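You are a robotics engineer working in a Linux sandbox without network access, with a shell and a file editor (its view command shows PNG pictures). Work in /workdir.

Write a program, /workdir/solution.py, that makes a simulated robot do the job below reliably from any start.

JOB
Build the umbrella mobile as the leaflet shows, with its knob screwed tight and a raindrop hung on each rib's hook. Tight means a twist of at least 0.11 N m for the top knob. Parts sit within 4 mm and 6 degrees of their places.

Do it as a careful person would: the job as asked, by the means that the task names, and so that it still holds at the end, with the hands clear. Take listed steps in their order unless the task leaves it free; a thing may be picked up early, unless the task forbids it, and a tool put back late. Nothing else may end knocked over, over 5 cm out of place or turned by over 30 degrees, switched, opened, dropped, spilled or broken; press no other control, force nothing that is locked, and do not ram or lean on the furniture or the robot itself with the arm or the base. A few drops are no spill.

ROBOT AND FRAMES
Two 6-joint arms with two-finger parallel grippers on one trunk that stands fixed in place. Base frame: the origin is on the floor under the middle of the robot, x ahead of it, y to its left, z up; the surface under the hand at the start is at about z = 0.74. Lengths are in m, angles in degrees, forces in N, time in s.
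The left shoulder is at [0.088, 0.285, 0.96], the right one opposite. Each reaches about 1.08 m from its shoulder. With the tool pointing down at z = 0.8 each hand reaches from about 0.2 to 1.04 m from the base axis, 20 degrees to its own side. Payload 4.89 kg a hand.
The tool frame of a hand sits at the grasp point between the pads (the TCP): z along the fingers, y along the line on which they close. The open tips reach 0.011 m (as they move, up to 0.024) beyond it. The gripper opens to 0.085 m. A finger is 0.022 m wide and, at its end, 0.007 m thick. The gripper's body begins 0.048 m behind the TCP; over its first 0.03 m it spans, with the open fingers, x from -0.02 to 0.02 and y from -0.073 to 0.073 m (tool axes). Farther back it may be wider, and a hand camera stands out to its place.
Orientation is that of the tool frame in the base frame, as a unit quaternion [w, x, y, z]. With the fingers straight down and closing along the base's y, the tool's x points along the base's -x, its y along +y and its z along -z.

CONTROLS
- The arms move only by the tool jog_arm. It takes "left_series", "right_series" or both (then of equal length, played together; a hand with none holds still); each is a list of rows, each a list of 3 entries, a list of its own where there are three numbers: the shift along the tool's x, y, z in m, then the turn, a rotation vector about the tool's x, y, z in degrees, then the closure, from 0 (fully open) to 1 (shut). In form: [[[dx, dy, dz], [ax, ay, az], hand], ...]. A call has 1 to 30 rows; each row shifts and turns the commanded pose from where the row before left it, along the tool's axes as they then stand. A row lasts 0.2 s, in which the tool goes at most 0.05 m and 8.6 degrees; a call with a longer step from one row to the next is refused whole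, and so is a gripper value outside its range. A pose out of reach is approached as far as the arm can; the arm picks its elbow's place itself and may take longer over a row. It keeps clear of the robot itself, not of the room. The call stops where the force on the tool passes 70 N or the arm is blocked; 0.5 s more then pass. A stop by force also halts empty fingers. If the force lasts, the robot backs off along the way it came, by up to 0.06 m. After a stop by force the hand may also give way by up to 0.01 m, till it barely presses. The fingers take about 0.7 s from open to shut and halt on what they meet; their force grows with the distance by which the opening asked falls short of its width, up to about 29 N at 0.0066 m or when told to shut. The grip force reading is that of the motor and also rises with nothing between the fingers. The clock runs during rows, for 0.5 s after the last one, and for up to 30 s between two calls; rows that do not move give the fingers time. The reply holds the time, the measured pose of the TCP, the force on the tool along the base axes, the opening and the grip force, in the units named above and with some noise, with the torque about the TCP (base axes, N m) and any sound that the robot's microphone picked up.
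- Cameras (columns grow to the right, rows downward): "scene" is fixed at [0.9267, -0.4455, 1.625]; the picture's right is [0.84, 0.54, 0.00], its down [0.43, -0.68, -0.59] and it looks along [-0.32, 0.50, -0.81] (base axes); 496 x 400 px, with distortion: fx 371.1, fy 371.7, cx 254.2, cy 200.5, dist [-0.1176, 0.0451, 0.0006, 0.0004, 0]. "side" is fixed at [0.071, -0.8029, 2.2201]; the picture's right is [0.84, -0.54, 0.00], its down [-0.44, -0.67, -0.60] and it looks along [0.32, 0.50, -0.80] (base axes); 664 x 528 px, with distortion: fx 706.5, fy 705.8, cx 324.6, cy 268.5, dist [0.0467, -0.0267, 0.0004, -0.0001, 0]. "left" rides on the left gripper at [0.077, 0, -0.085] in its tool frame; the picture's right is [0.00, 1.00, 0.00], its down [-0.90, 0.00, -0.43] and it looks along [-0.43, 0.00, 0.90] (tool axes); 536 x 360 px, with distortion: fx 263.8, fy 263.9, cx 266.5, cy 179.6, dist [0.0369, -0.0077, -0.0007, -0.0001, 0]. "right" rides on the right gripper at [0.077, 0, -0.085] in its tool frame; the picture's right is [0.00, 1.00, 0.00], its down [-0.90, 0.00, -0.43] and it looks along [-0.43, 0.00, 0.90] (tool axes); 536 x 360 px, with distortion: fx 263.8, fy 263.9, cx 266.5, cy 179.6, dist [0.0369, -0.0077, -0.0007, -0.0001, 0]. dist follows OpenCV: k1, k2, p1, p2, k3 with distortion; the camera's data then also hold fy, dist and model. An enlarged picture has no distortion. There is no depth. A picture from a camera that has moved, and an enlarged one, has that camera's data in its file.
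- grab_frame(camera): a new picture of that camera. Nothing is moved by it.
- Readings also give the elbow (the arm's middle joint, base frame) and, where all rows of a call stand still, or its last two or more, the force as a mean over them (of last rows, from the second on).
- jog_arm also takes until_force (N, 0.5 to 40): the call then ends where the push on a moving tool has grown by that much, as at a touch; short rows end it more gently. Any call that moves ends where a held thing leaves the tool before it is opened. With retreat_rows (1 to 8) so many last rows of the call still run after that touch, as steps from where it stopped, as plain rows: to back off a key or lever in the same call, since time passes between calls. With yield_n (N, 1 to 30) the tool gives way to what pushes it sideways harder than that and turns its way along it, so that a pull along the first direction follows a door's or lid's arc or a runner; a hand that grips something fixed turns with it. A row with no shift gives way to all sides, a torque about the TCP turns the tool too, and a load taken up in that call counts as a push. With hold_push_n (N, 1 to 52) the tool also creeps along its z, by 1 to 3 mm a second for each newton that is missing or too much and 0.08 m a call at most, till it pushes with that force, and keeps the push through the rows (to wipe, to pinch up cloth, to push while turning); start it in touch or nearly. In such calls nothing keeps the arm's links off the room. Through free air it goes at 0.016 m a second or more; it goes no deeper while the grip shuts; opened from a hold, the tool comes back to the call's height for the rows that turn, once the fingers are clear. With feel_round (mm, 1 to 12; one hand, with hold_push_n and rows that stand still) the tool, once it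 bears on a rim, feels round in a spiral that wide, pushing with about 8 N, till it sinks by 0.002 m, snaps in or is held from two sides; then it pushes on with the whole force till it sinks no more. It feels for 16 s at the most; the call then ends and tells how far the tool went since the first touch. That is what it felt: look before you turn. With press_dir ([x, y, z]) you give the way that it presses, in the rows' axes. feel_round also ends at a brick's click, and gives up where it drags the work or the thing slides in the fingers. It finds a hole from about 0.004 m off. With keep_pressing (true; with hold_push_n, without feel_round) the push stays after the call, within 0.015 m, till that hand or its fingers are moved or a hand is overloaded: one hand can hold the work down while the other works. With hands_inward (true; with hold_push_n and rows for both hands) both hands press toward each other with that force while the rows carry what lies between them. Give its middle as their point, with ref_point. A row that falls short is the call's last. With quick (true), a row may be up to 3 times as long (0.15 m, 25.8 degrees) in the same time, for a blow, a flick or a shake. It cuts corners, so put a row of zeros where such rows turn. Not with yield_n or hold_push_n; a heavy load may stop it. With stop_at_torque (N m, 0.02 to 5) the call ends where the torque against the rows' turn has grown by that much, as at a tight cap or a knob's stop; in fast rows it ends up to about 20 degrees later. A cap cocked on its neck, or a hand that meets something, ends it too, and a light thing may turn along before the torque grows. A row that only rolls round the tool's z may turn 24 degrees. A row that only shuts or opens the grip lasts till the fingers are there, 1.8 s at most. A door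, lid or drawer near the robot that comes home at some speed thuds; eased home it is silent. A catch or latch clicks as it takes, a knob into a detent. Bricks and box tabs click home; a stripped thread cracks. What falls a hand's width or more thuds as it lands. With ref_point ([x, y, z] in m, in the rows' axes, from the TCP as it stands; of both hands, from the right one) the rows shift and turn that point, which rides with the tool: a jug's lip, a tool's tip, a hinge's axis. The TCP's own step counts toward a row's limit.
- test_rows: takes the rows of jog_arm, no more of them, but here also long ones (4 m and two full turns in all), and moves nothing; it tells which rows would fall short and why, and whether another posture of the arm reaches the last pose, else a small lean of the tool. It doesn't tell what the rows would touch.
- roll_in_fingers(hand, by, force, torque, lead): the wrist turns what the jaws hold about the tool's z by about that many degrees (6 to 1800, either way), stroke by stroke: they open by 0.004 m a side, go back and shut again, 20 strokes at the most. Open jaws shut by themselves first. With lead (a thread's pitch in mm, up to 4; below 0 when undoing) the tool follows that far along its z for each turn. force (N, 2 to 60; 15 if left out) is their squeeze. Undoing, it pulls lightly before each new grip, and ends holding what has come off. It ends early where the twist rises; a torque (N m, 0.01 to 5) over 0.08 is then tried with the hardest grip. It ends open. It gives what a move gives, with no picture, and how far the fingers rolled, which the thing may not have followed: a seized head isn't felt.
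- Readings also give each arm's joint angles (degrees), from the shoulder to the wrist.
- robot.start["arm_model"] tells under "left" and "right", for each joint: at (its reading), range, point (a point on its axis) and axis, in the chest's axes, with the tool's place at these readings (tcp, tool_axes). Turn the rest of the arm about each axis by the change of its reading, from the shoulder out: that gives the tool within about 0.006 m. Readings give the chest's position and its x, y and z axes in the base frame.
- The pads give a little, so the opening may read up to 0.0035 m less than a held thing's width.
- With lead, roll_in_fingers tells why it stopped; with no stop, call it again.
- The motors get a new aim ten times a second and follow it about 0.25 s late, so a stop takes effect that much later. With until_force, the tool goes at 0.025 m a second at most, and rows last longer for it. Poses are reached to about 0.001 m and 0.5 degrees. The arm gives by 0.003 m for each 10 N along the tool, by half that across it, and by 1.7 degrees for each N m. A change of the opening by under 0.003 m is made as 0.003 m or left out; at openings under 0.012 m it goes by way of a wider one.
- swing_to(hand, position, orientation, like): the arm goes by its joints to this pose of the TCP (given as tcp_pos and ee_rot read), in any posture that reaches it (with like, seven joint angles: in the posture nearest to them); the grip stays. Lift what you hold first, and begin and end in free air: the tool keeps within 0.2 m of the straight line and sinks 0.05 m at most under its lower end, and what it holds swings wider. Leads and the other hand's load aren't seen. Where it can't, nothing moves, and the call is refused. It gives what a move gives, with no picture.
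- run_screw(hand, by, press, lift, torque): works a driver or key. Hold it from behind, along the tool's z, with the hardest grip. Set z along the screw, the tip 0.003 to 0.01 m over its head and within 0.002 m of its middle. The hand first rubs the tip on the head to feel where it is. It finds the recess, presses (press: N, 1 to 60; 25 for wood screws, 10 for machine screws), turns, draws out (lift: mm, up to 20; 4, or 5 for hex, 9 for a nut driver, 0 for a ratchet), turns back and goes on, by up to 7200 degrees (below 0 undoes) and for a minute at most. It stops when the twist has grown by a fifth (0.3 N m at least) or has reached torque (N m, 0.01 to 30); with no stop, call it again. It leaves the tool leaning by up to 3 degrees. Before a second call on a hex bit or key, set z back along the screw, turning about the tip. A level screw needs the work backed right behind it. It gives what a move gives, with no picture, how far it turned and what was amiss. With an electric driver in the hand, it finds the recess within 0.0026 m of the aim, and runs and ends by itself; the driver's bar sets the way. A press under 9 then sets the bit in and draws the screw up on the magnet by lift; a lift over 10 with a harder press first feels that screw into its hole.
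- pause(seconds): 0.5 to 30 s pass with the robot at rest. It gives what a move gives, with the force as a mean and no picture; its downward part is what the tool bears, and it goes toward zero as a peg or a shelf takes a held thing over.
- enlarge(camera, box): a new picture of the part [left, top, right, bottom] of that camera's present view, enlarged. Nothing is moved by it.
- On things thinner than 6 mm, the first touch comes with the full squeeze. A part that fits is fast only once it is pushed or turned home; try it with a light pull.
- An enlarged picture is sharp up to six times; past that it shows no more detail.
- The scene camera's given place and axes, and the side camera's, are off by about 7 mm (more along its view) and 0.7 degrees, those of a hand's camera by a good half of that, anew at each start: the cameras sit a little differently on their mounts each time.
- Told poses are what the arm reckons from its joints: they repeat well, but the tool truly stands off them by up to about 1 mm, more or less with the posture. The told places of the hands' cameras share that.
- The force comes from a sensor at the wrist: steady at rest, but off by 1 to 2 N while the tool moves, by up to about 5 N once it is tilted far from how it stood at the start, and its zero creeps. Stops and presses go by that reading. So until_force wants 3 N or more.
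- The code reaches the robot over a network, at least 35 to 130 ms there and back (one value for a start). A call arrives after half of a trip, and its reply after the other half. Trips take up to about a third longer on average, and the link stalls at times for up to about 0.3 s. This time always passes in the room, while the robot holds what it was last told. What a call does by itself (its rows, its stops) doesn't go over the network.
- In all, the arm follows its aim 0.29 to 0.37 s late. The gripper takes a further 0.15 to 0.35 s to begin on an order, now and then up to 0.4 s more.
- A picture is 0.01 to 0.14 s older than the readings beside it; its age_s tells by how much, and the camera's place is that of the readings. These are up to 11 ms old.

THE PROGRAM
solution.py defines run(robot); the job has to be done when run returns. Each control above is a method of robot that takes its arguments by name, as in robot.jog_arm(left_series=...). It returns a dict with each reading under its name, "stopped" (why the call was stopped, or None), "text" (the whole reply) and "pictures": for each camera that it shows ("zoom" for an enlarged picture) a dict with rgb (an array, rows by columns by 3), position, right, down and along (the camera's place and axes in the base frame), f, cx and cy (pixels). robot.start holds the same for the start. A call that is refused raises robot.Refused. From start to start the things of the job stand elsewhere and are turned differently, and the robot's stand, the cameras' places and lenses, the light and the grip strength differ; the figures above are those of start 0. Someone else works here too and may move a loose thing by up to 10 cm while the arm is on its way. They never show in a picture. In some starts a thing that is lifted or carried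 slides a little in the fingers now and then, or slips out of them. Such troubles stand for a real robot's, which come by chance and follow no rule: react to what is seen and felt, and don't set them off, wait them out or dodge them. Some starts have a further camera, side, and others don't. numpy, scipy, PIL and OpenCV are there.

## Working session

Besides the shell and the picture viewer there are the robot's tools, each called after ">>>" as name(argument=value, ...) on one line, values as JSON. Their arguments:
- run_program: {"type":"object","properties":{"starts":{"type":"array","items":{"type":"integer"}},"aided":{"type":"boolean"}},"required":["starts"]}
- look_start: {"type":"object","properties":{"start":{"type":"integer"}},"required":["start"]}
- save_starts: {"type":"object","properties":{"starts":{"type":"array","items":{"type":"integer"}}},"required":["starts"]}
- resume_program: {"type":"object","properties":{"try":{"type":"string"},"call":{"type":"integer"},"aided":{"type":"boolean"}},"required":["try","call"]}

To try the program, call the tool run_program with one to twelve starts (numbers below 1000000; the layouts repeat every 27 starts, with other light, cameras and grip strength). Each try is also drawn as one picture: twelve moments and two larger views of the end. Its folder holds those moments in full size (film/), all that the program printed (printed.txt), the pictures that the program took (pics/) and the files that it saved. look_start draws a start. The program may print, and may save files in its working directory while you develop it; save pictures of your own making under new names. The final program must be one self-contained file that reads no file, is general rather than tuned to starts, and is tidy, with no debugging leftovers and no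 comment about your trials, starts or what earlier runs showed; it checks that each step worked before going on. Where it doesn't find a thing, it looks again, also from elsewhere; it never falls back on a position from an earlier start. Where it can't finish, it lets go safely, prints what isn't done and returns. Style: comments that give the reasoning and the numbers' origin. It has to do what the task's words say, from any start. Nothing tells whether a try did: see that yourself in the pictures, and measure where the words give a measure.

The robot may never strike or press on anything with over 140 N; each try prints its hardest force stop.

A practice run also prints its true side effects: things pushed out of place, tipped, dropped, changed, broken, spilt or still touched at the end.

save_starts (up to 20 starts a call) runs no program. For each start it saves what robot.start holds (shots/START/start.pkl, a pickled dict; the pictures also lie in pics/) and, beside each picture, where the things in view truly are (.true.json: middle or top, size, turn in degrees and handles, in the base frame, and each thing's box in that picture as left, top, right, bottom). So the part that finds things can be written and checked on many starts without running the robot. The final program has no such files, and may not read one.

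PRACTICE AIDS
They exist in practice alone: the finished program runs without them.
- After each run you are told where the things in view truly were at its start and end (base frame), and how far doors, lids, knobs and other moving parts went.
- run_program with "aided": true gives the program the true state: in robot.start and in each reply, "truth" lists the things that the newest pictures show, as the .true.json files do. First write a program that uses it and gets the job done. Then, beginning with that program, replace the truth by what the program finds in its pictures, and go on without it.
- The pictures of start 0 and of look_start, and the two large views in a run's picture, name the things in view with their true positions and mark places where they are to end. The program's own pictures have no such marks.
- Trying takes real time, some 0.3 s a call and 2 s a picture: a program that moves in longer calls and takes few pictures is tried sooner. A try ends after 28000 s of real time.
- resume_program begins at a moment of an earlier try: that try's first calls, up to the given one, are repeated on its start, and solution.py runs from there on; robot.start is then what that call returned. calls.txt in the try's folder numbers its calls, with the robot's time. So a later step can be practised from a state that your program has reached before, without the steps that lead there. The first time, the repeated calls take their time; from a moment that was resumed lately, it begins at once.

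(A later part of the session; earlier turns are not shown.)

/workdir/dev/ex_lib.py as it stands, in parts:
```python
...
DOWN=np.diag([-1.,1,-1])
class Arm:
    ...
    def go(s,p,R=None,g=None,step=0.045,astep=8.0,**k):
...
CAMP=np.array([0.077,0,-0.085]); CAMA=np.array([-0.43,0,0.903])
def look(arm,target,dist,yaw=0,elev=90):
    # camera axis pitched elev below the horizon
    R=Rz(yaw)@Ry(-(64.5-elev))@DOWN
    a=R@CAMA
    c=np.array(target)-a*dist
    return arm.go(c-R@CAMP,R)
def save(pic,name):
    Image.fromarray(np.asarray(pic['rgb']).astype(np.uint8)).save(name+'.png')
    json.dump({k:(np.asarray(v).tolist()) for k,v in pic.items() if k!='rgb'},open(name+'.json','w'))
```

>>> run_program(starts=[0], aided=true)

```text
start 0: the program ran to its end; ended at 5 s after 7 calls; force stops 0; side effects: none; picture: runs/002_start0/film.png
truly, at the start (base frame, m): puddle base middle [0.659, 0.022, 0.758], turned -18.0 degrees; plywood duck middle [0.6, -0.352, 0.772], turned -54.0 degrees; plywood duck middle [0.637, -0.326, 0.772], turned -54.0 degrees; plywood splash middle [0.674, -0.299, 0.772], turned -54.0 degrees; plywood splash middle [0.712, -0.272, 0.772], turned -54.0 degrees; mobile mast middle [0.653, -0.149, 0.849], turned -54.0 degrees; slotted hub middle [0.541, -0.246, 0.772], turned -54.0 degrees; umbrella rib middle [0.634, 0.234, 0.782], turned -92.0 degrees; hanging raindrop middle [0.639, 0.349, 0.781], turned -92.0 degrees; umbrella rib middle [0.67, 0.233, 0.782], turned -92.0 degrees; hanging raindrop middle [0.675, 0.348, 0.781], turned -92.0 degrees; umbrella rib middle [0.706, 0.231, 0.782], turned -92.0 degrees; hanging raindrop middle [0.711, 0.346, 0.781], turned -92.0 degrees; umbrella rib middle [0.742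, 0.23, 0.782], turned -92.0 degrees; hanging raindrop middle [0.747, 0.345, 0.781], turned -92.0 degrees; umbrella rib middle [0.778, 0.228, 0.782], turned -92.0 degrees
truly, at the end (base frame, m): puddle base middle [0.659, 0.022, 0.758], turned -18.0 degrees; plywood duck middle [0.6, -0.352, 0.772], turned -54.0 degrees; plywood duck middle [0.637, -0.326, 0.772], turned -54.0 degrees; plywood splash middle [0.674, -0.299, 0.772], turned -54.0 degrees; plywood splash middle [0.712, -0.272, 0.772], turned -54.0 degrees; mobile mast middle [0.653, -0.149, 0.849], turned -54.0 degrees; slotted hub middle [0.541, -0.246, 0.772], turned -54.0 degrees; umbrella rib middle [0.634, 0.234, 0.782], turned -92.0 degrees; hanging raindrop middle [0.639, 0.349, 0.781], turned -92.0 degrees; umbrella rib middle [0.67, 0.233, 0.782], turned -92.0 degrees; hanging raindrop middle [0.675, 0.348, 0.781], turned -92.0 degrees; umbrella rib middle [0.706, 0.231, 0.782], turned -92.0 degrees; hanging raindrop middle [0.711, 0.346, 0.781], turned -92.0 degrees; umbrella rib middle [0.742, 0.23, 0.782], turned -92.0 degrees; hanging raindrop middle [0.747, 0.345, 0.781], turned -92.0 degrees; umbrella rib middle [0.778, 0.228, 0.782], turned -92.0 degrees
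, 'text', 'time', 'left_tcp_pos', 'left_ee_rot', 'left_force', 'left_wrist_torque', 'left_grip_width', 'left_finger_force', 'left_joint angles', 'left_elbow', 'right_tcp_pos', 'right_ee_rot', 'right_force', 'right_wrist_torque', 'right_grip_width', 'right_finger_force', 'right_joint angles', 'right_elbow', "right joints allow a turn about the tool's z of", 'chest position', 'chest axes', 'truth', 'pictures']) dict_keys([])
time: 4.3
left_tcp_pos: [0.7434, 0.1199, 1.041]
left_ee_rot: [0.254, -0.001, 0.967, 0.0]
left_force: [-1.5, -1.3, -0.1]
left_wrist_torque: [0.15, -0.14, 0.13]
left_grip_width: 0.0851
left_finger_force: 0.0
left_joint angles: [15.9, 24.0, 0.0, 87.7, 140.2, 97.8, 14.0]
left_elbow: [0.224, 0.366, 1.3479]
right_tcp_pos: [0.45, -0.3999, 1.1001]
right_ee_rot: [0.0, -0.002, 1.0, 0.001]
right_force: [-0.8, -0.5, -0.2]
right_wrist_torque: [0.08, -0.09, -0.01]
right_grip_width: 0.0851
right_finger_force: 0.0
right_joint angles: [-17.1, -17.0, 0.0, 110.5, 93.5, 90.0, -17.3]
right_elbow: [-0.0569, -0.377, 1.3659]
left joints allow a turn about the tool's z of: [190.0, -160.0]
chest position: [0.0001, -0.0001, 0.96]
chest axes: [[1.0, -0.0001, 0.0], [0.0001, 1.0, 0.0001], [0.0, -0.0001, 1.0]]
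taken
dict_keys(['stopped', 'text', 'taken', 'truth', 'pictures'])
2.26 times; it has an f, cx and cy of its own
{'position': array([0.6354, 0.1196, 1.0761]), 'right': array([-1.7e-03,  1.0e+00,  3.0e-04]), 'down': array([5.722e-01, 8.000e-04, 8.201e-01]), 'along': array([ 0.8201,  0.0016, -0.5722]), 'f': 596.7, 'cx': 428.0, 'cy': 356.1, 'age_s': 0.031, 'rgb': (357, 536, 3)}
2.26 times; it has an f, cx and cy of its own
{'position': array([0.6354, 0.1196, 1.076 ]), 'right': array([-1.5e-03,  1.0e+00, -1.0e-04]), 'down': array([0.5718, 0.0009, 0.8204]), 'along': array([ 0.8204,  0.0012, -0.5718]), 'f': 596.7, 'cx': 101.0, 'cy': 356.1, 'age_s': 0.034, 'rgb': (357, 536, 3)}
2.25 times; it has an f, cx and cy of its own
{'position': array([0.6354, 0.1196, 1.0761]), 'right': array([-1.4e-03,  1.0e+00, -3.0e-04]), 'down': array([0.5715, 0.001 , 0.8206]), 'along': array([ 0.8206,  0.001 , -0.5715]), 'f': 592.9, 'cx': 426.8, 'cy': 66.3, 'age_s': 0.038, 'rgb': (357, 536, 3)}
2.25 times; it has an f, cx and cy of its own
{'position': array([0.6354, 0.1196, 1.076 ]), 'right': array([-1.4e-03,  1.0e+00, -4.0e-04]), 'down': array([0.5714, 0.0011, 0.8207]), 'along': array([ 0.8207,  0.0009, -0.5714]), 'f': 592.9, 'cx': 102.2, 'cy': 66.3, 'age_s': 0.017, 'rgb': (357, 536, 3)}
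```

```bash
cd /workdir; ls -R runs/002_start0; cat runs/002_start0/calls.txt; head -c 3500 runs/002_start0/printed.txt | tr -d '\n'; grep -A25 '^time' runs/002_start0/printed.txt | head -30
```

```text
runs/002_start0:
calls.txt
film
film.png
pics
printed.txt
solution.py

runs/002_start0/film:
00_0s.png
01_0s.png
02_0s.png
03_0s.png
04_0s.png
05_0s.png
06_5s.png
07_5s.png
08_5s.png
09_5s.png
10_5s.png
11_5s.png

runs/002_start0/pics:
000_left.json
000_left.png
000_right.json
000_right.png
000_scene.json
000_scene.png
000_side.json
000_side.png
003_left.json
003_left.png
004_zoom.json
004_zoom.png
005_zoom.json
005_zoom.png
006_zoom.json
006_zoom.png
007_zoom.json
007_zoom.png
1 2.0 s jog_arm
2 4.3 s jog_arm
3 4.4 s grab_frame
4 4.5 s enlarge
5 4.5 s enlarge
6 4.6 s enlarge
7 4.7 s enlarge
[{"name": "puddle base","centre": [0.659,0.022,0.758],"size": [0.194,0.163,0.036],"yaw": -18.0,"tilt": 0,"foot_top_z": [0.74,0.776]},{"name": "plywood duck","centre": [0.6,-0.352,0.772],"size": [0.053,0.004,0.047],"yaw": -54.0,"tilt": 0,"foot_top_z": [0.748,0.795]},{"name": "plywood duck","centre": [0.637,-0.326,0.772],"size": [0.053,0.004,0.047],"yaw": -54.0,"tilt": 0,"foot_top_z": [0.748,0.795]},{"name": "plywood splash","centre": [0.674,-0.299,0.772],"size": [0.047,0.004,0.048],"yaw": -54.0,"tilt": 0,"foot_top_z": [0.748,0.796]},{"name": "plywood splash","centre": [0.712,-0.272,0.772],"size": [0.047,0.004,0.048],"yaw": -54.0,"tilt": 0,"foot_top_z": [0.748,0.796]},{"name": "mobile mast","centre": [0.653,-0.149,0.849],"size": [0.016,0.016,0.203],"yaw": -54.0,"tilt": 0,"foot_top_z": [0.748,0.951]},{"name": "slotted hub","centre": [0.541,-0.246,0.772],"size": [0.056,0.065,0.024],"yaw": -54.0,"tilt": 0,"foot_top_z": [0.76,0.784]},{"name": "umbrella rib","centre": [0.634,0.234,0.782],"size":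 [0.108,0.004,0.055],"yaw": -92.0,"tilt": 3,"foot_top_z": [0.751,0.812]},{"name": "hanging raindrop","centre": [0.639,0.349,0.781],"size": [0.034,0.004,0.066],"yaw": -92.0,"tilt": 0,"foot_top_z": [0.748,0.814]},{"name": "umbrella rib","centre": [0.67,0.233,0.782],"size": [0.108,0.004,0.055],"yaw": -92.0,"tilt": 3,"foot_top_z": [0.751,0.812]},{"name": "hanging raindrop","centre": [0.675,0.348,0.781],"size": [0.034,0.004,0.066],"yaw": -92.0,"tilt": 0,"foot_top_z": [0.748,0.814]},{"name": "umbrella rib","centre": [0.706,0.231,0.782],"size": [0.108,0.004,0.055],"yaw": -92.0,"tilt": 3,"foot_top_z": [0.751,0.812]},{"name": "hanging raindrop","centre": [0.711,0.346,0.781],"size": [0.034,0.004,0.066],"yaw": -92.0,"tilt": 0,"foot_top_z": [0.748,0.814]},{"name": "umbrella rib","centre": [0.742,0.23,0.782],"size": [0.108,0.004,0.055],"yaw": -92.0,"tilt": 3,"foot_top_z": [0.751,0.812]},{"name": "hanging raindrop","centre": [0.747,0.345,0.781],"size": [0.034,0.004,0.066],"yaw": -92.0,"tilt": 0,"foot_top_z": [0.748,0.814]},{"name": "umbrella rib","centre": [0.778,0.228,0.782],"size": [0.108,0.004,0.055],"yaw": -92.0,"tilt": 3,"foot_top_z": [0.751,0.812]}]time: 2.0left_tcp_pos: [0.5651, 0.386, 1.0527]left_ee_rot: [0.0, 0.0, 1.0, 0.0]left_force: [-0.4, -0.5, -0.1]left_wrist_torque: [0.07, -0.05, -0.01]left_grip_width: 0.0851left_finger_force: 0.0left_joint angles: [-11.5, 0.9, 0.0, 102.5, 103.4, 90.0, -11.5]left_elbow: [0.0681, 0.414, 1.3849]right_tcp_pos: [0.4494, -0.3993, 1.1002]right_ee_rot: [0.001, -0.002, 1.0, 0.003]right_force: [-0.2, 0.0, -0.5]right_wrist_torque: [0.01, -0.01, 0.0]right_grip_width: 0.0851right_finger_force: 0.1right_joint angles: [-17.2, -17.2, 0.0, 110.7, 93.5, 89.7, -17.4]right_elbow: [-0.0579, -0.3759, 1.366]right joints allow a turn about the tool's z of: [190.0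, -150.0]chest position: [0.0001, -0.0001, 0.96]chest axes: [[1.0, -0.0001, 0.0], [0.0001, 1.0, 0.0], [0.0, 0.0, 1.0]]dict_keys(['stopped', 'text', 'time', 'left_tcp_pos', 'left_ee_rot', 'left_force', 'left_wrist_torque', 'left_grip_width', 'left_finger_force', 'left_joint angles', 'left_elbow', 'right_tcp_pos', 'right_ee_rot', 'right_force', 'right_wrist_torque', time: 2.0
left_tcp_pos: [0.5651, 0.386, 1.0527]
left_ee_rot: [0.0, 0.0, 1.0, 0.0]
left_force: [-0.4, -0.5, -0.1]
left_wrist_torque: [0.07, -0.05, -0.01]
left_grip_width: 0.0851
left_finger_force: 0.0
left_joint angles: [-11.5, 0.9, 0.0, 102.5, 103.4, 90.0, -11.5]
left_elbow: [0.0681, 0.414, 1.3849]
right_tcp_pos: [0.4494, -0.3993, 1.1002]
right_ee_rot: [0.001, -0.002, 1.0, 0.003]
right_force: [-0.2, 0.0, -0.5]
right_wrist_torque: [0.01, -0.01, 0.0]
right_grip_width: 0.0851
right_finger_force: 0.1
right_joint angles: [-17.2, -17.2, 0.0, 110.7, 93.5, 89.7, -17.4]
right_elbow: [-0.0579, -0.3759, 1.366]
right joints allow a turn about the tool's z of: [190.0, -150.0]
chest position: [0.0001, -0.0001, 0.96]
chest axes: [[1.0, -0.0001, 0.0], [0.0001, 1.0, 0.0], [0.0, 0.0, 1.0]]
dict_keys(['stopped', 'text', 'time', 'left_tcp_pos', 'left_ee_rot', 'left_force', 'left_wrist_torque', 'left_grip_width', 'left_finger_force', 'left_joint angles', 'left_elbow', 'right_tcp_pos', 'right_ee_rot', 'right_force', 'right_wrist_torque', 'right_grip_width', 'right_finger_force', 'right_joint angles', 'right_elbow', "right joints allow a turn about the tool's z of", 'chest position', 'chest axes', 'truth', 'pictures']) dict_keys([])
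time: 4.3
left_tcp_pos: [0.7434, 0.1199, 1.041]
left_ee_rot: [0.254, -0.001, 0.967, 0.0]
left_force: [-1.5, -1.3, -0.1]
left_wrist_torque: [0.15, -0.14, 0.13]
left_grip_width: 0.0851
left_finger_force: 0.0
left_joint angles: [15.9, 24.0, 0.0, 87.7, 140.2, 97.8, 14.0]
left_elbow: [0.224, 0.366, 1.3479]
```

View /workdir/runs/002_start0/film.png

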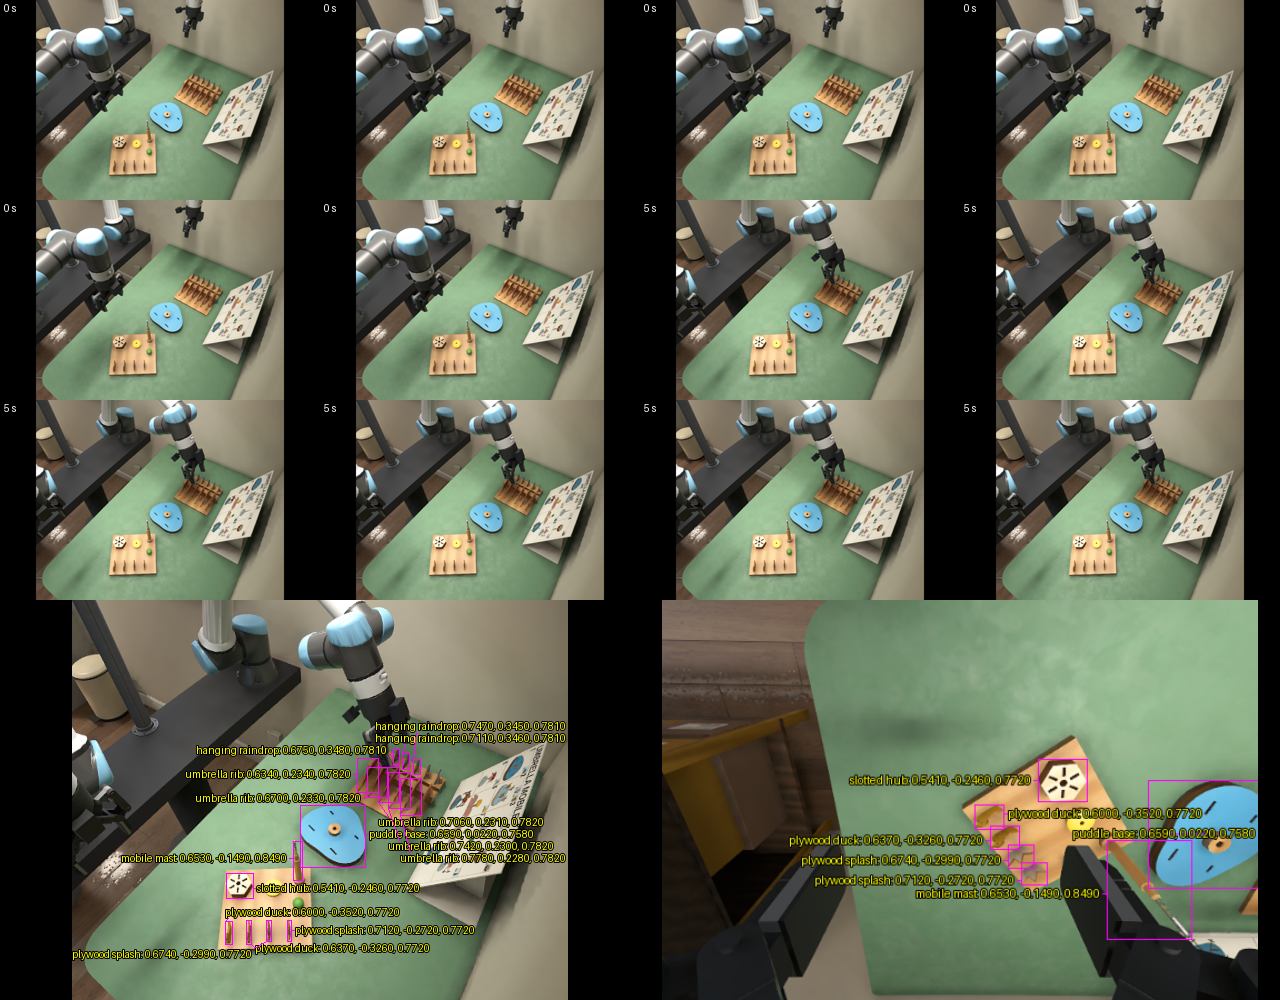

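```bash
cd /workdir; python3 -c "
from PIL import Image
d='runs/002_start0/pics/'
W=Image.new('RGB',(536*2,360*3))
W.paste(Image.open(d+'003_left.png').rotate(180),(0,0))
for i,n in enumerate(['007','006','005','004']):
    W.paste(Image.open(d+n+'_zoom.png').rotate(180),((i%2)*536,360+(i//2)*360))
W.save('v/a.png')
"
```

```text
(no output)
```

View /workdir/v/a.png

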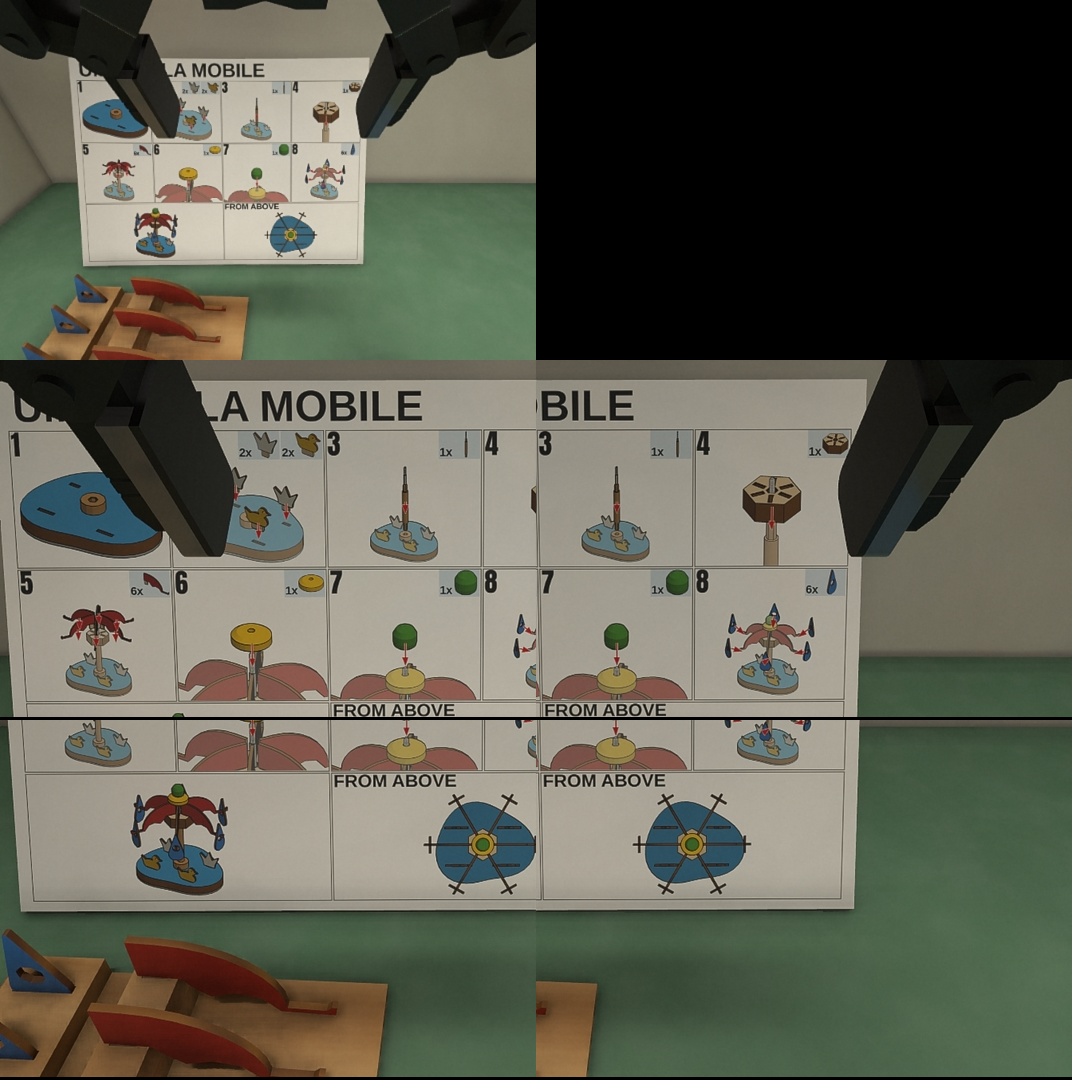

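```bash
cd /workdir; cat >> dev/ex_lib.py <<'EOF'
def proj(pic,P):
    d=np.array(P,float)-np.array(pic['position'])
    z=d@np.array(pic['along'])
    return np.array([pic['cx']+pic['f']*(d@np.array(pic['right']))/z, pic['cy']+pic['f']*(d@np.array(pic['down']))/z])
def campic(arm):
    R=arm.R
    return dict(position=arm.p+R@CAMP,right=R@[0,1,0],down=R@[-0.903,0,-0.43],along=R@CAMA,f=263.8,cx=266.5,cy=179.6)
def zoom(arm,P,half,name):
    c=campic(arm); u=proj(c,P); z=(np.array(P)-c['position'])@c['along']; h=half*c['f']/z
    b=[u[0]-1.49*h,u[1]-h,u[0]+1.49*h,u[1]+h]
    b=[int(round(x)) for x in b]
    b=[max(0,b[0]),max(0,b[1]),min(536,b[2]),min(360,b[3])]
    r=arm.r.enlarge(camera=arm.n,box=b); save(r['pictures']['zoom'],name); return r['pictures']['zoom']
EOF
cat > dev/ex1.py <<'EOF'
def run(robot):
    L=Arm(robot,'left'); Rr=Arm(robot,'right')
    r=Rr.go([0.45,-0.4,1.1])
    r=look(L,[0.93,0.16,0.915],0.33,0,30)
    r=robot.grab_frame(camera='left')
    r=look(L,[0.93,0.12,0.87],0.36,0,35)
    xs=[82,152,222,291,363]; ys=[80,142,202,262]
    k=0
    for j in range(2):
        for i in range(4):
            cx=536-(xs[i]+xs[i+1])/2; cy=360-(ys[j]+ys[j+1])/2
            if (j,i)==(0,0): L.go(L.p+[0,0.11,0]); cx-=85
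            if (j,i)==(0,1): cx-=85
            if (j,i)==(0,2): L.go(L.p-[0,0.11,0])
            r=robot.enlarge(camera='left',box=[int(cx-46),int(cy-31),int(cx+46),int(cy+31)]); save(r['pictures']['zoom'],f'p{k}'); k+=1
    for cx in (536-155,536-291):
        cy=360-233
        r=robot.enlarge(camera='left',box=[int(cx-46),int(cy-31),int(cx+46),int(cy+31)]); save(r['pictures']['zoom'],f'p{k}'); k+=1
EOF
cat dev/ex_lib.py dev/ex1.py > solution.py
cat > dev/mont.py <<'EOF'
import sys
from PIL import Image, ImageDraw
import os
def mont(files,cols,out='/workdir/v/a.png',rot=180,scale=1.0):
    ims=[Image.open(f).convert('RGB') for f in files]
    ims=[im.rotate(rot) if rot else im for im in ims]
    if scale!=1: ims=[im.resize((int(im.width*scale),int(im.height*scale)),Image.LANCZOS) for im in ims]
    w=max(i.width for i in ims); h=max(i.height for i in ims)
    rows=(len(ims)+cols-1)//cols
    W=Image.new('RGB',(w*cols,h*rows))
    for i,im in enumerate(ims):
        W.paste(im,((i%cols)*w,(i//cols)*h))
        ImageDraw.Draw(W).text(((i%cols)*w+3,(i//cols)*h+3),os.path.basename(files[i])[:-4],fill=(255,255,0))
    W.save(out)
if __name__=='__main__':
    mont(sys.argv[4:],int(sys.argv[1]),rot=int(sys.argv[2]),scale=float(sys.argv[3]))
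EOF
```

```text
(no output)
```

>>> run_program(starts=[0])

```text
start 0: the program ran to its end; ended at 10 s after 16 calls; force stops 0; side effects: none; picture: runs/003_start0/film.png
truly, at the start (base frame, m): puddle base middle [0.659, 0.022, 0.758], turned -18.0 degrees; plywood duck middle [0.6, -0.352, 0.772], turned -54.0 degrees; plywood duck middle [0.637, -0.326, 0.772], turned -54.0 degrees; plywood splash middle [0.674, -0.299, 0.772], turned -54.0 degrees; plywood splash middle [0.712, -0.272, 0.772], turned -54.0 degrees; mobile mast middle [0.653, -0.149, 0.849], turned -54.0 degrees; slotted hub middle [0.541, -0.246, 0.772], turned -54.0 degrees; umbrella rib middle [0.634, 0.234, 0.782], turned -92.0 degrees; hanging raindrop middle [0.639, 0.349, 0.781], turned -92.0 degrees; umbrella rib middle [0.67, 0.233, 0.782], turned -92.0 degrees; hanging raindrop middle [0.675, 0.348, 0.781], turned -92.0 degrees; umbrella rib middle [0.706, 0.231, 0.782], turned -92.0 degrees; hanging raindrop middle [0.711, 0.346, 0.781], turned -92.0 degrees; umbrella rib middle [0.742, 0.23, 0.782], turned -92.0 degrees; hanging raindrop middle [0.747, 0.345, 0.781], turned -92.0 degrees; umbrella rib middle [0.778, 0.228, 0.782], turned -92.0 degrees
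truly, at the end (base frame, m): puddle base middle [0.659, 0.022, 0.758], turned -18.0 degrees; plywood duck middle [0.6, -0.352, 0.772], turned -54.0 degrees; plywood duck middle [0.637, -0.326, 0.772], turned -54.0 degrees; plywood splash middle [0.674, -0.299, 0.772], turned -54.0 degrees; plywood splash middle [0.712, -0.272, 0.772], turned -54.0 degrees; mobile mast middle [0.653, -0.149, 0.849], turned -54.0 degrees; slotted hub middle [0.541, -0.246, 0.772], turned -54.0 degrees; umbrella rib middle [0.634, 0.234, 0.782], turned -92.0 degrees; hanging raindrop middle [0.639, 0.349, 0.781], turned -92.0 degrees; umbrella rib middle [0.67, 0.233, 0.782], turned -92.0 degrees; hanging raindrop middle [0.675, 0.348, 0.781], turned -92.0 degrees; umbrella rib middle [0.706, 0.231, 0.782], turned -92.0 degrees; hanging raindrop middle [0.711, 0.346, 0.781], turned -92.0 degrees; umbrella rib middle [0.742, 0.23, 0.782], turned -92.0 degrees; hanging raindrop middle [0.747, 0.345, 0.781], turned -92.0 degrees; umbrella rib middle [0.778, 0.228, 0.782], turned -92.0 degrees
```

```bash
cd /workdir; ls runs/003_start0; python3 dev/mont.py 3 180 1.2 runs/003_start0/p[0-9].png
```

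```text
calls.txt
film
film.png
p0.json
p0.png
p1.json
p1.png
p2.json
p2.png
p3.json
p3.png
p4.json
p4.png
p5.json
p5.png
p6.json
p6.png
p7.json
p7.png
p8.json
p8.png
p9.json
p9.png
pics
printed.txt
solution.py
```

View /workdir/v/a.png

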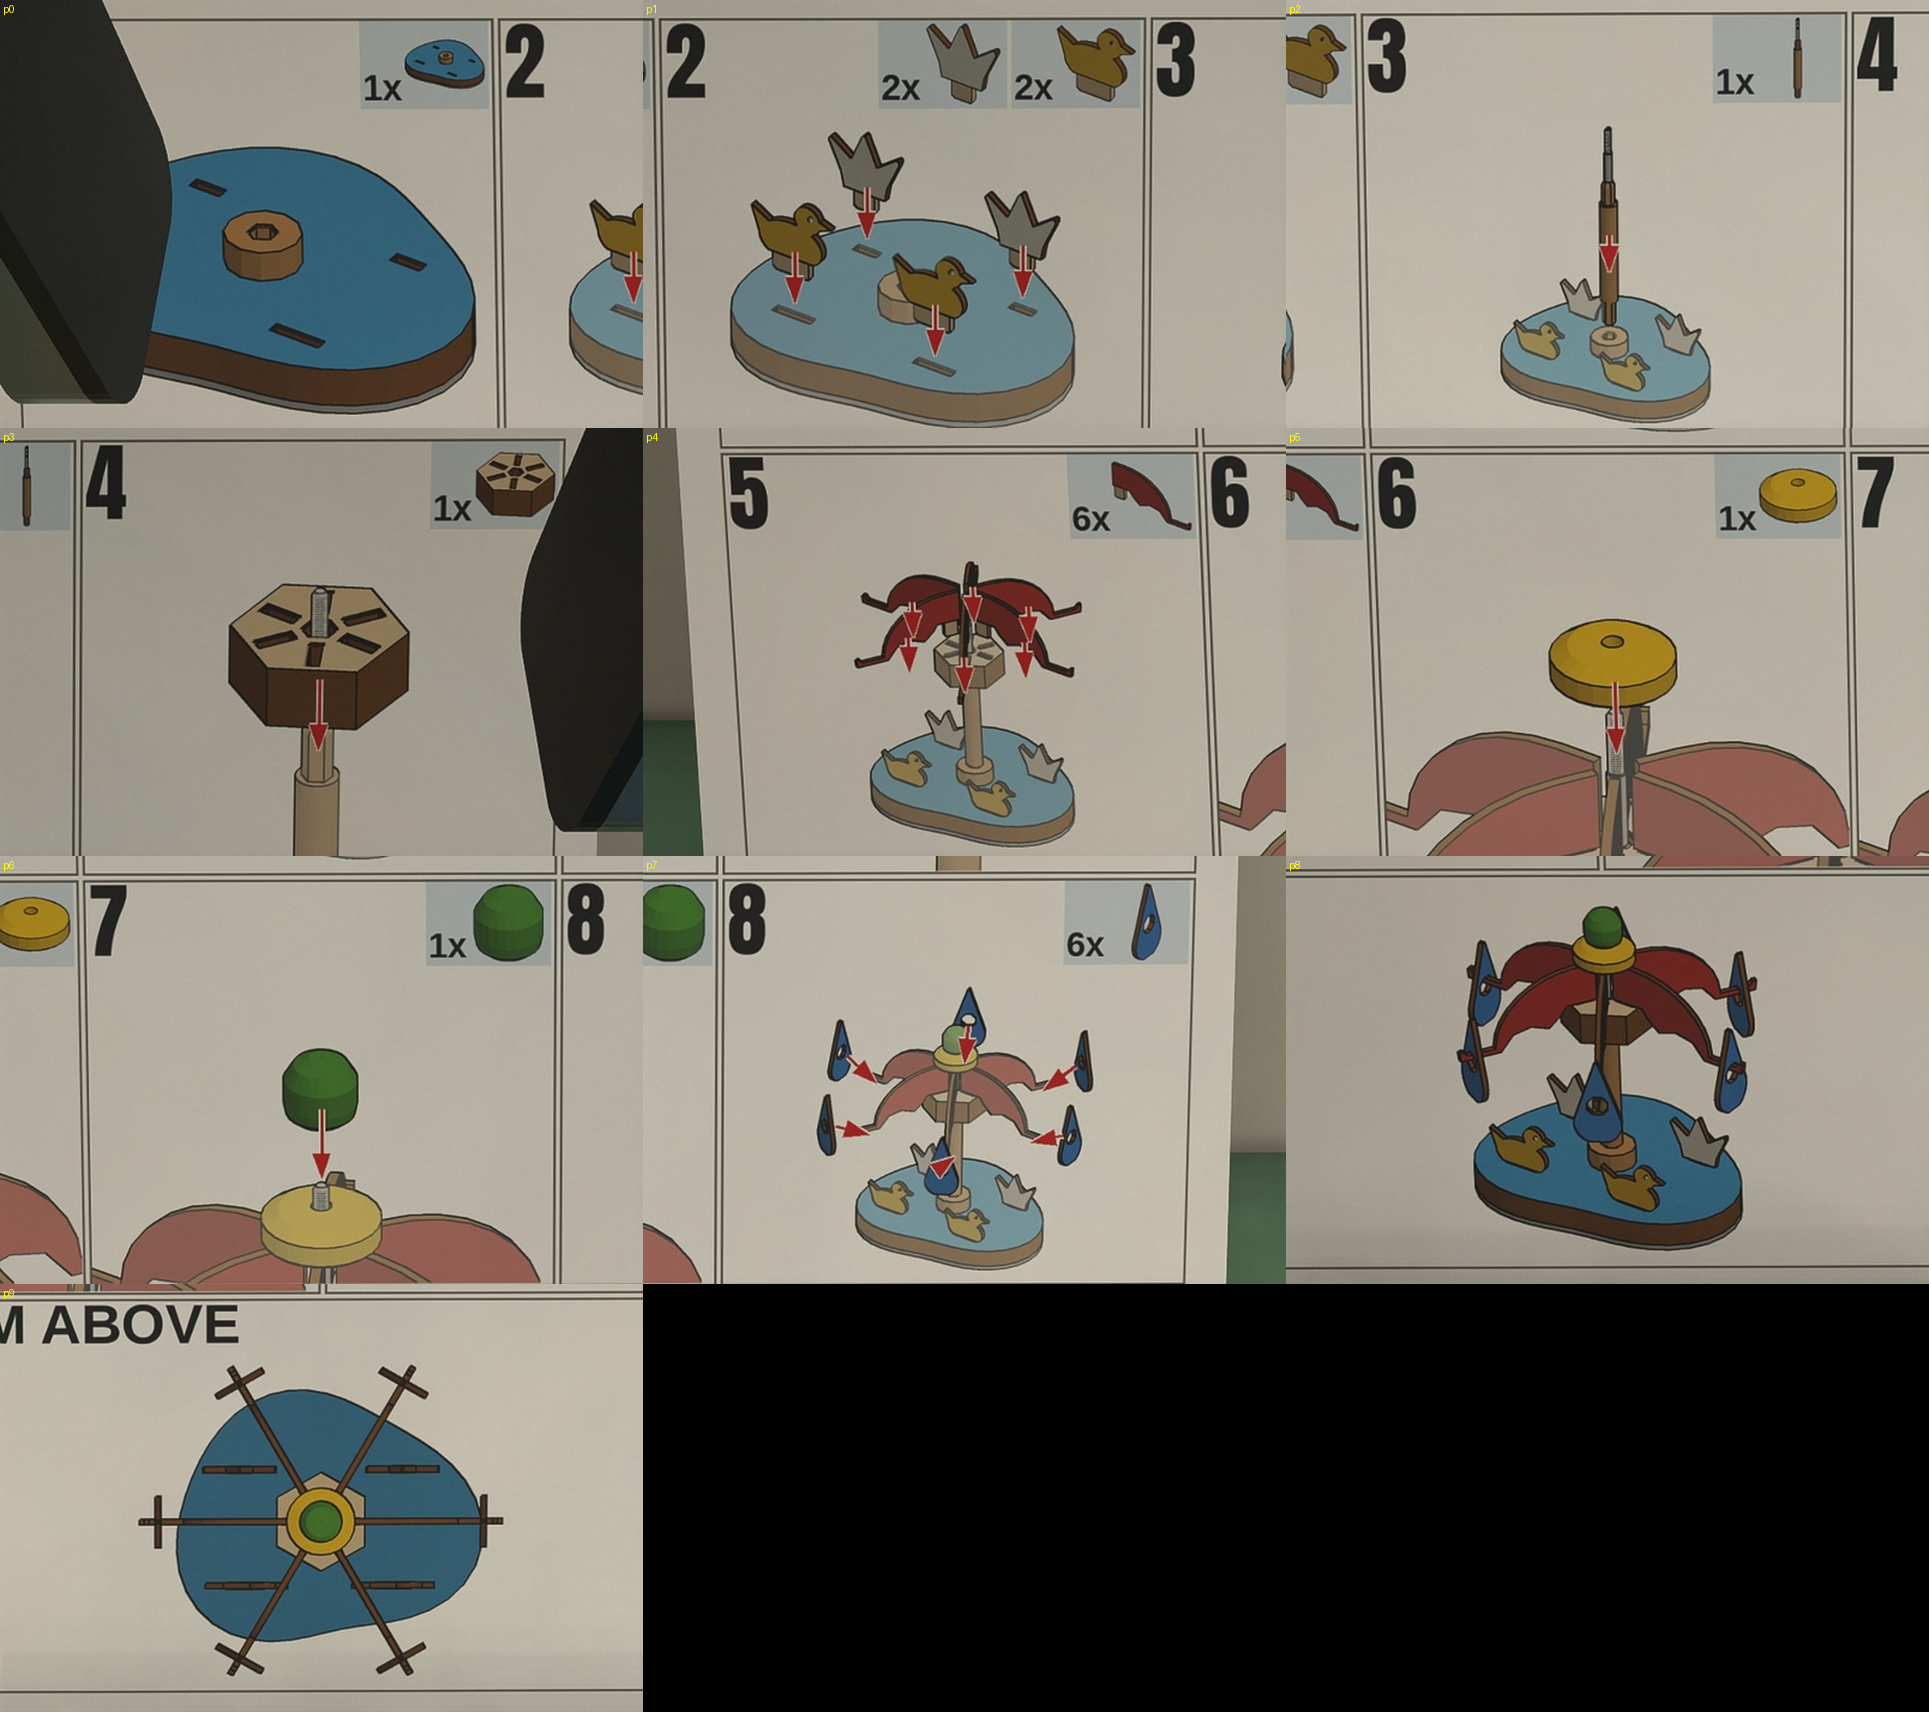

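```bash
cd /workdir; cat > dev/ex1.py <<'EOF'
def run(robot):
    L=Arm(robot,'left'); R=Arm(robot,'right')
    def shot(a,P,dist,yaw,elev,half,name):
        look(a,P,dist,yaw,elev); robot.pause(seconds=0.5); zoom(a,P,half,name)
    R.go([0.45,-0.4,1.1])
    shot(L,[0.659,0.022,0.76],0.26,0,90,0.11,'b0')
    zoom(L,[0.655,0.02,0.776],0.025,'b1')
    shot(L,[0.659,0.022,0.76],0.26,0,35,0.08,'b2')
    shot(L,[0.72,0.28,0.78],0.28,0,90,0.14,'k0')
    shot(L,[0.634,0.234,0.78],0.2,-2,25,0.05,'k1')
    shot(L,[0.639,0.349,0.78],0.2,-2,25,0.04,'k2')
    shot(L,[0.639,0.29,0.78],0.22,-40,40,0.08,'k3')
    shot(L,[0.639,0.29,0.78],0.22,40,45,0.08,'k4')
    L.go([0.5,0.4,1.1],DOWN)
    shot(R,[0.625,-0.26,0.76],0.36,0,90,0.15,'t0')
    zoom(R,[0.541,-0.246,0.784],0.04,'t1')
    zoom(R,[0.653,-0.149,0.93],0.025,'t2')
    shot(R,[0.6,-0.352,0.775],0.2,36,30,0.04,'t3')
    zoom(R,[0.69,-0.285,0.775],0.04,'t4')
    shot(R,[0.541,-0.246,0.77],0.22,36,25,0.04,'t5')
    shot(R,[0.63,-0.2,0.77],0.24,-10,35,0.05,'t6')
    shot(R,[0.653,-0.149,0.85],0.28,0,20,0.11,'t7')
    zoom(R,[0.653,-0.149,0.915],0.04,'t8')
    zoom(R,[0.653,-0.149,0.77],0.035,'t9')
EOF
cat dev/ex_lib.py dev/ex1.py > solution.py
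```

```text
(no output)
```

>>> run_program(starts=[0], aided=true)

```text
start 0: the program ran to its end; ended at 47 s after 44 calls; force stops 0; side effects: none; picture: runs/004_start0/film.png
truly, at the start (base frame, m): puddle base middle [0.659, 0.022, 0.758], turned -18.0 degrees; plywood duck middle [0.6, -0.352, 0.772], turned -54.0 degrees; plywood duck middle [0.637, -0.326, 0.772], turned -54.0 degrees; plywood splash middle [0.674, -0.299, 0.772], turned -54.0 degrees; plywood splash middle [0.712, -0.272, 0.772], turned -54.0 degrees; mobile mast middle [0.653, -0.149, 0.849], turned -54.0 degrees; slotted hub middle [0.541, -0.246, 0.772], turned -54.0 degrees; umbrella rib middle [0.634, 0.234, 0.782], turned -92.0 degrees; hanging raindrop middle [0.639, 0.349, 0.781], turned -92.0 degrees; umbrella rib middle [0.67, 0.233, 0.782], turned -92.0 degrees; hanging raindrop middle [0.675, 0.348, 0.781], turned -92.0 degrees; umbrella rib middle [0.706, 0.231, 0.782], turned -92.0 degrees; hanging raindrop middle [0.711, 0.346, 0.781], turned -92.0 degrees; umbrella rib middle [0.742, 0.23, 0.782], turned -92.0 degrees; hanging raindrop middle [0.747, 0.345, 0.781], turned -92.0 degrees; umbrella rib middle [0.778, 0.228, 0.782], turned -92.0 degrees
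truly, at the end (base frame, m): puddle base middle [0.659, 0.022, 0.758], turned -18.0 degrees; plywood duck middle [0.6, -0.352, 0.772], turned -54.0 degrees; plywood duck middle [0.637, -0.326, 0.772], turned -54.0 degrees; plywood splash middle [0.674, -0.299, 0.772], turned -54.0 degrees; plywood splash middle [0.712, -0.272, 0.772], turned -54.0 degrees; mobile mast middle [0.653, -0.149, 0.849], turned -54.0 degrees; slotted hub middle [0.541, -0.246, 0.772], turned -54.0 degrees; umbrella rib middle [0.634, 0.234, 0.782], turned -92.0 degrees; hanging raindrop middle [0.639, 0.349, 0.781], turned -92.0 degrees; umbrella rib middle [0.67, 0.233, 0.782], turned -92.0 degrees; hanging raindrop middle [0.675, 0.348, 0.781], turned -92.0 degrees; umbrella rib middle [0.706, 0.231, 0.782], turned -92.0 degrees; hanging raindrop middle [0.711, 0.346, 0.781], turned -92.0 degrees; umbrella rib middle [0.742, 0.23, 0.782], turned -92.0 degrees; hanging raindrop middle [0.747, 0.345, 0.781], turned -92.0 degrees; umbrella rib middle [0.778, 0.228, 0.782], turned -92.0 degrees
```

```bash
cd /workdir; python3 dev/mont.py 3 180 1.2 runs/004_start0/[bk][0-9].png; cp v/a.png v/b.png;  python3 dev/mont.py 3 180 1.2 runs/004_start0/t[0-9].png
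```

```text
(no output)
```

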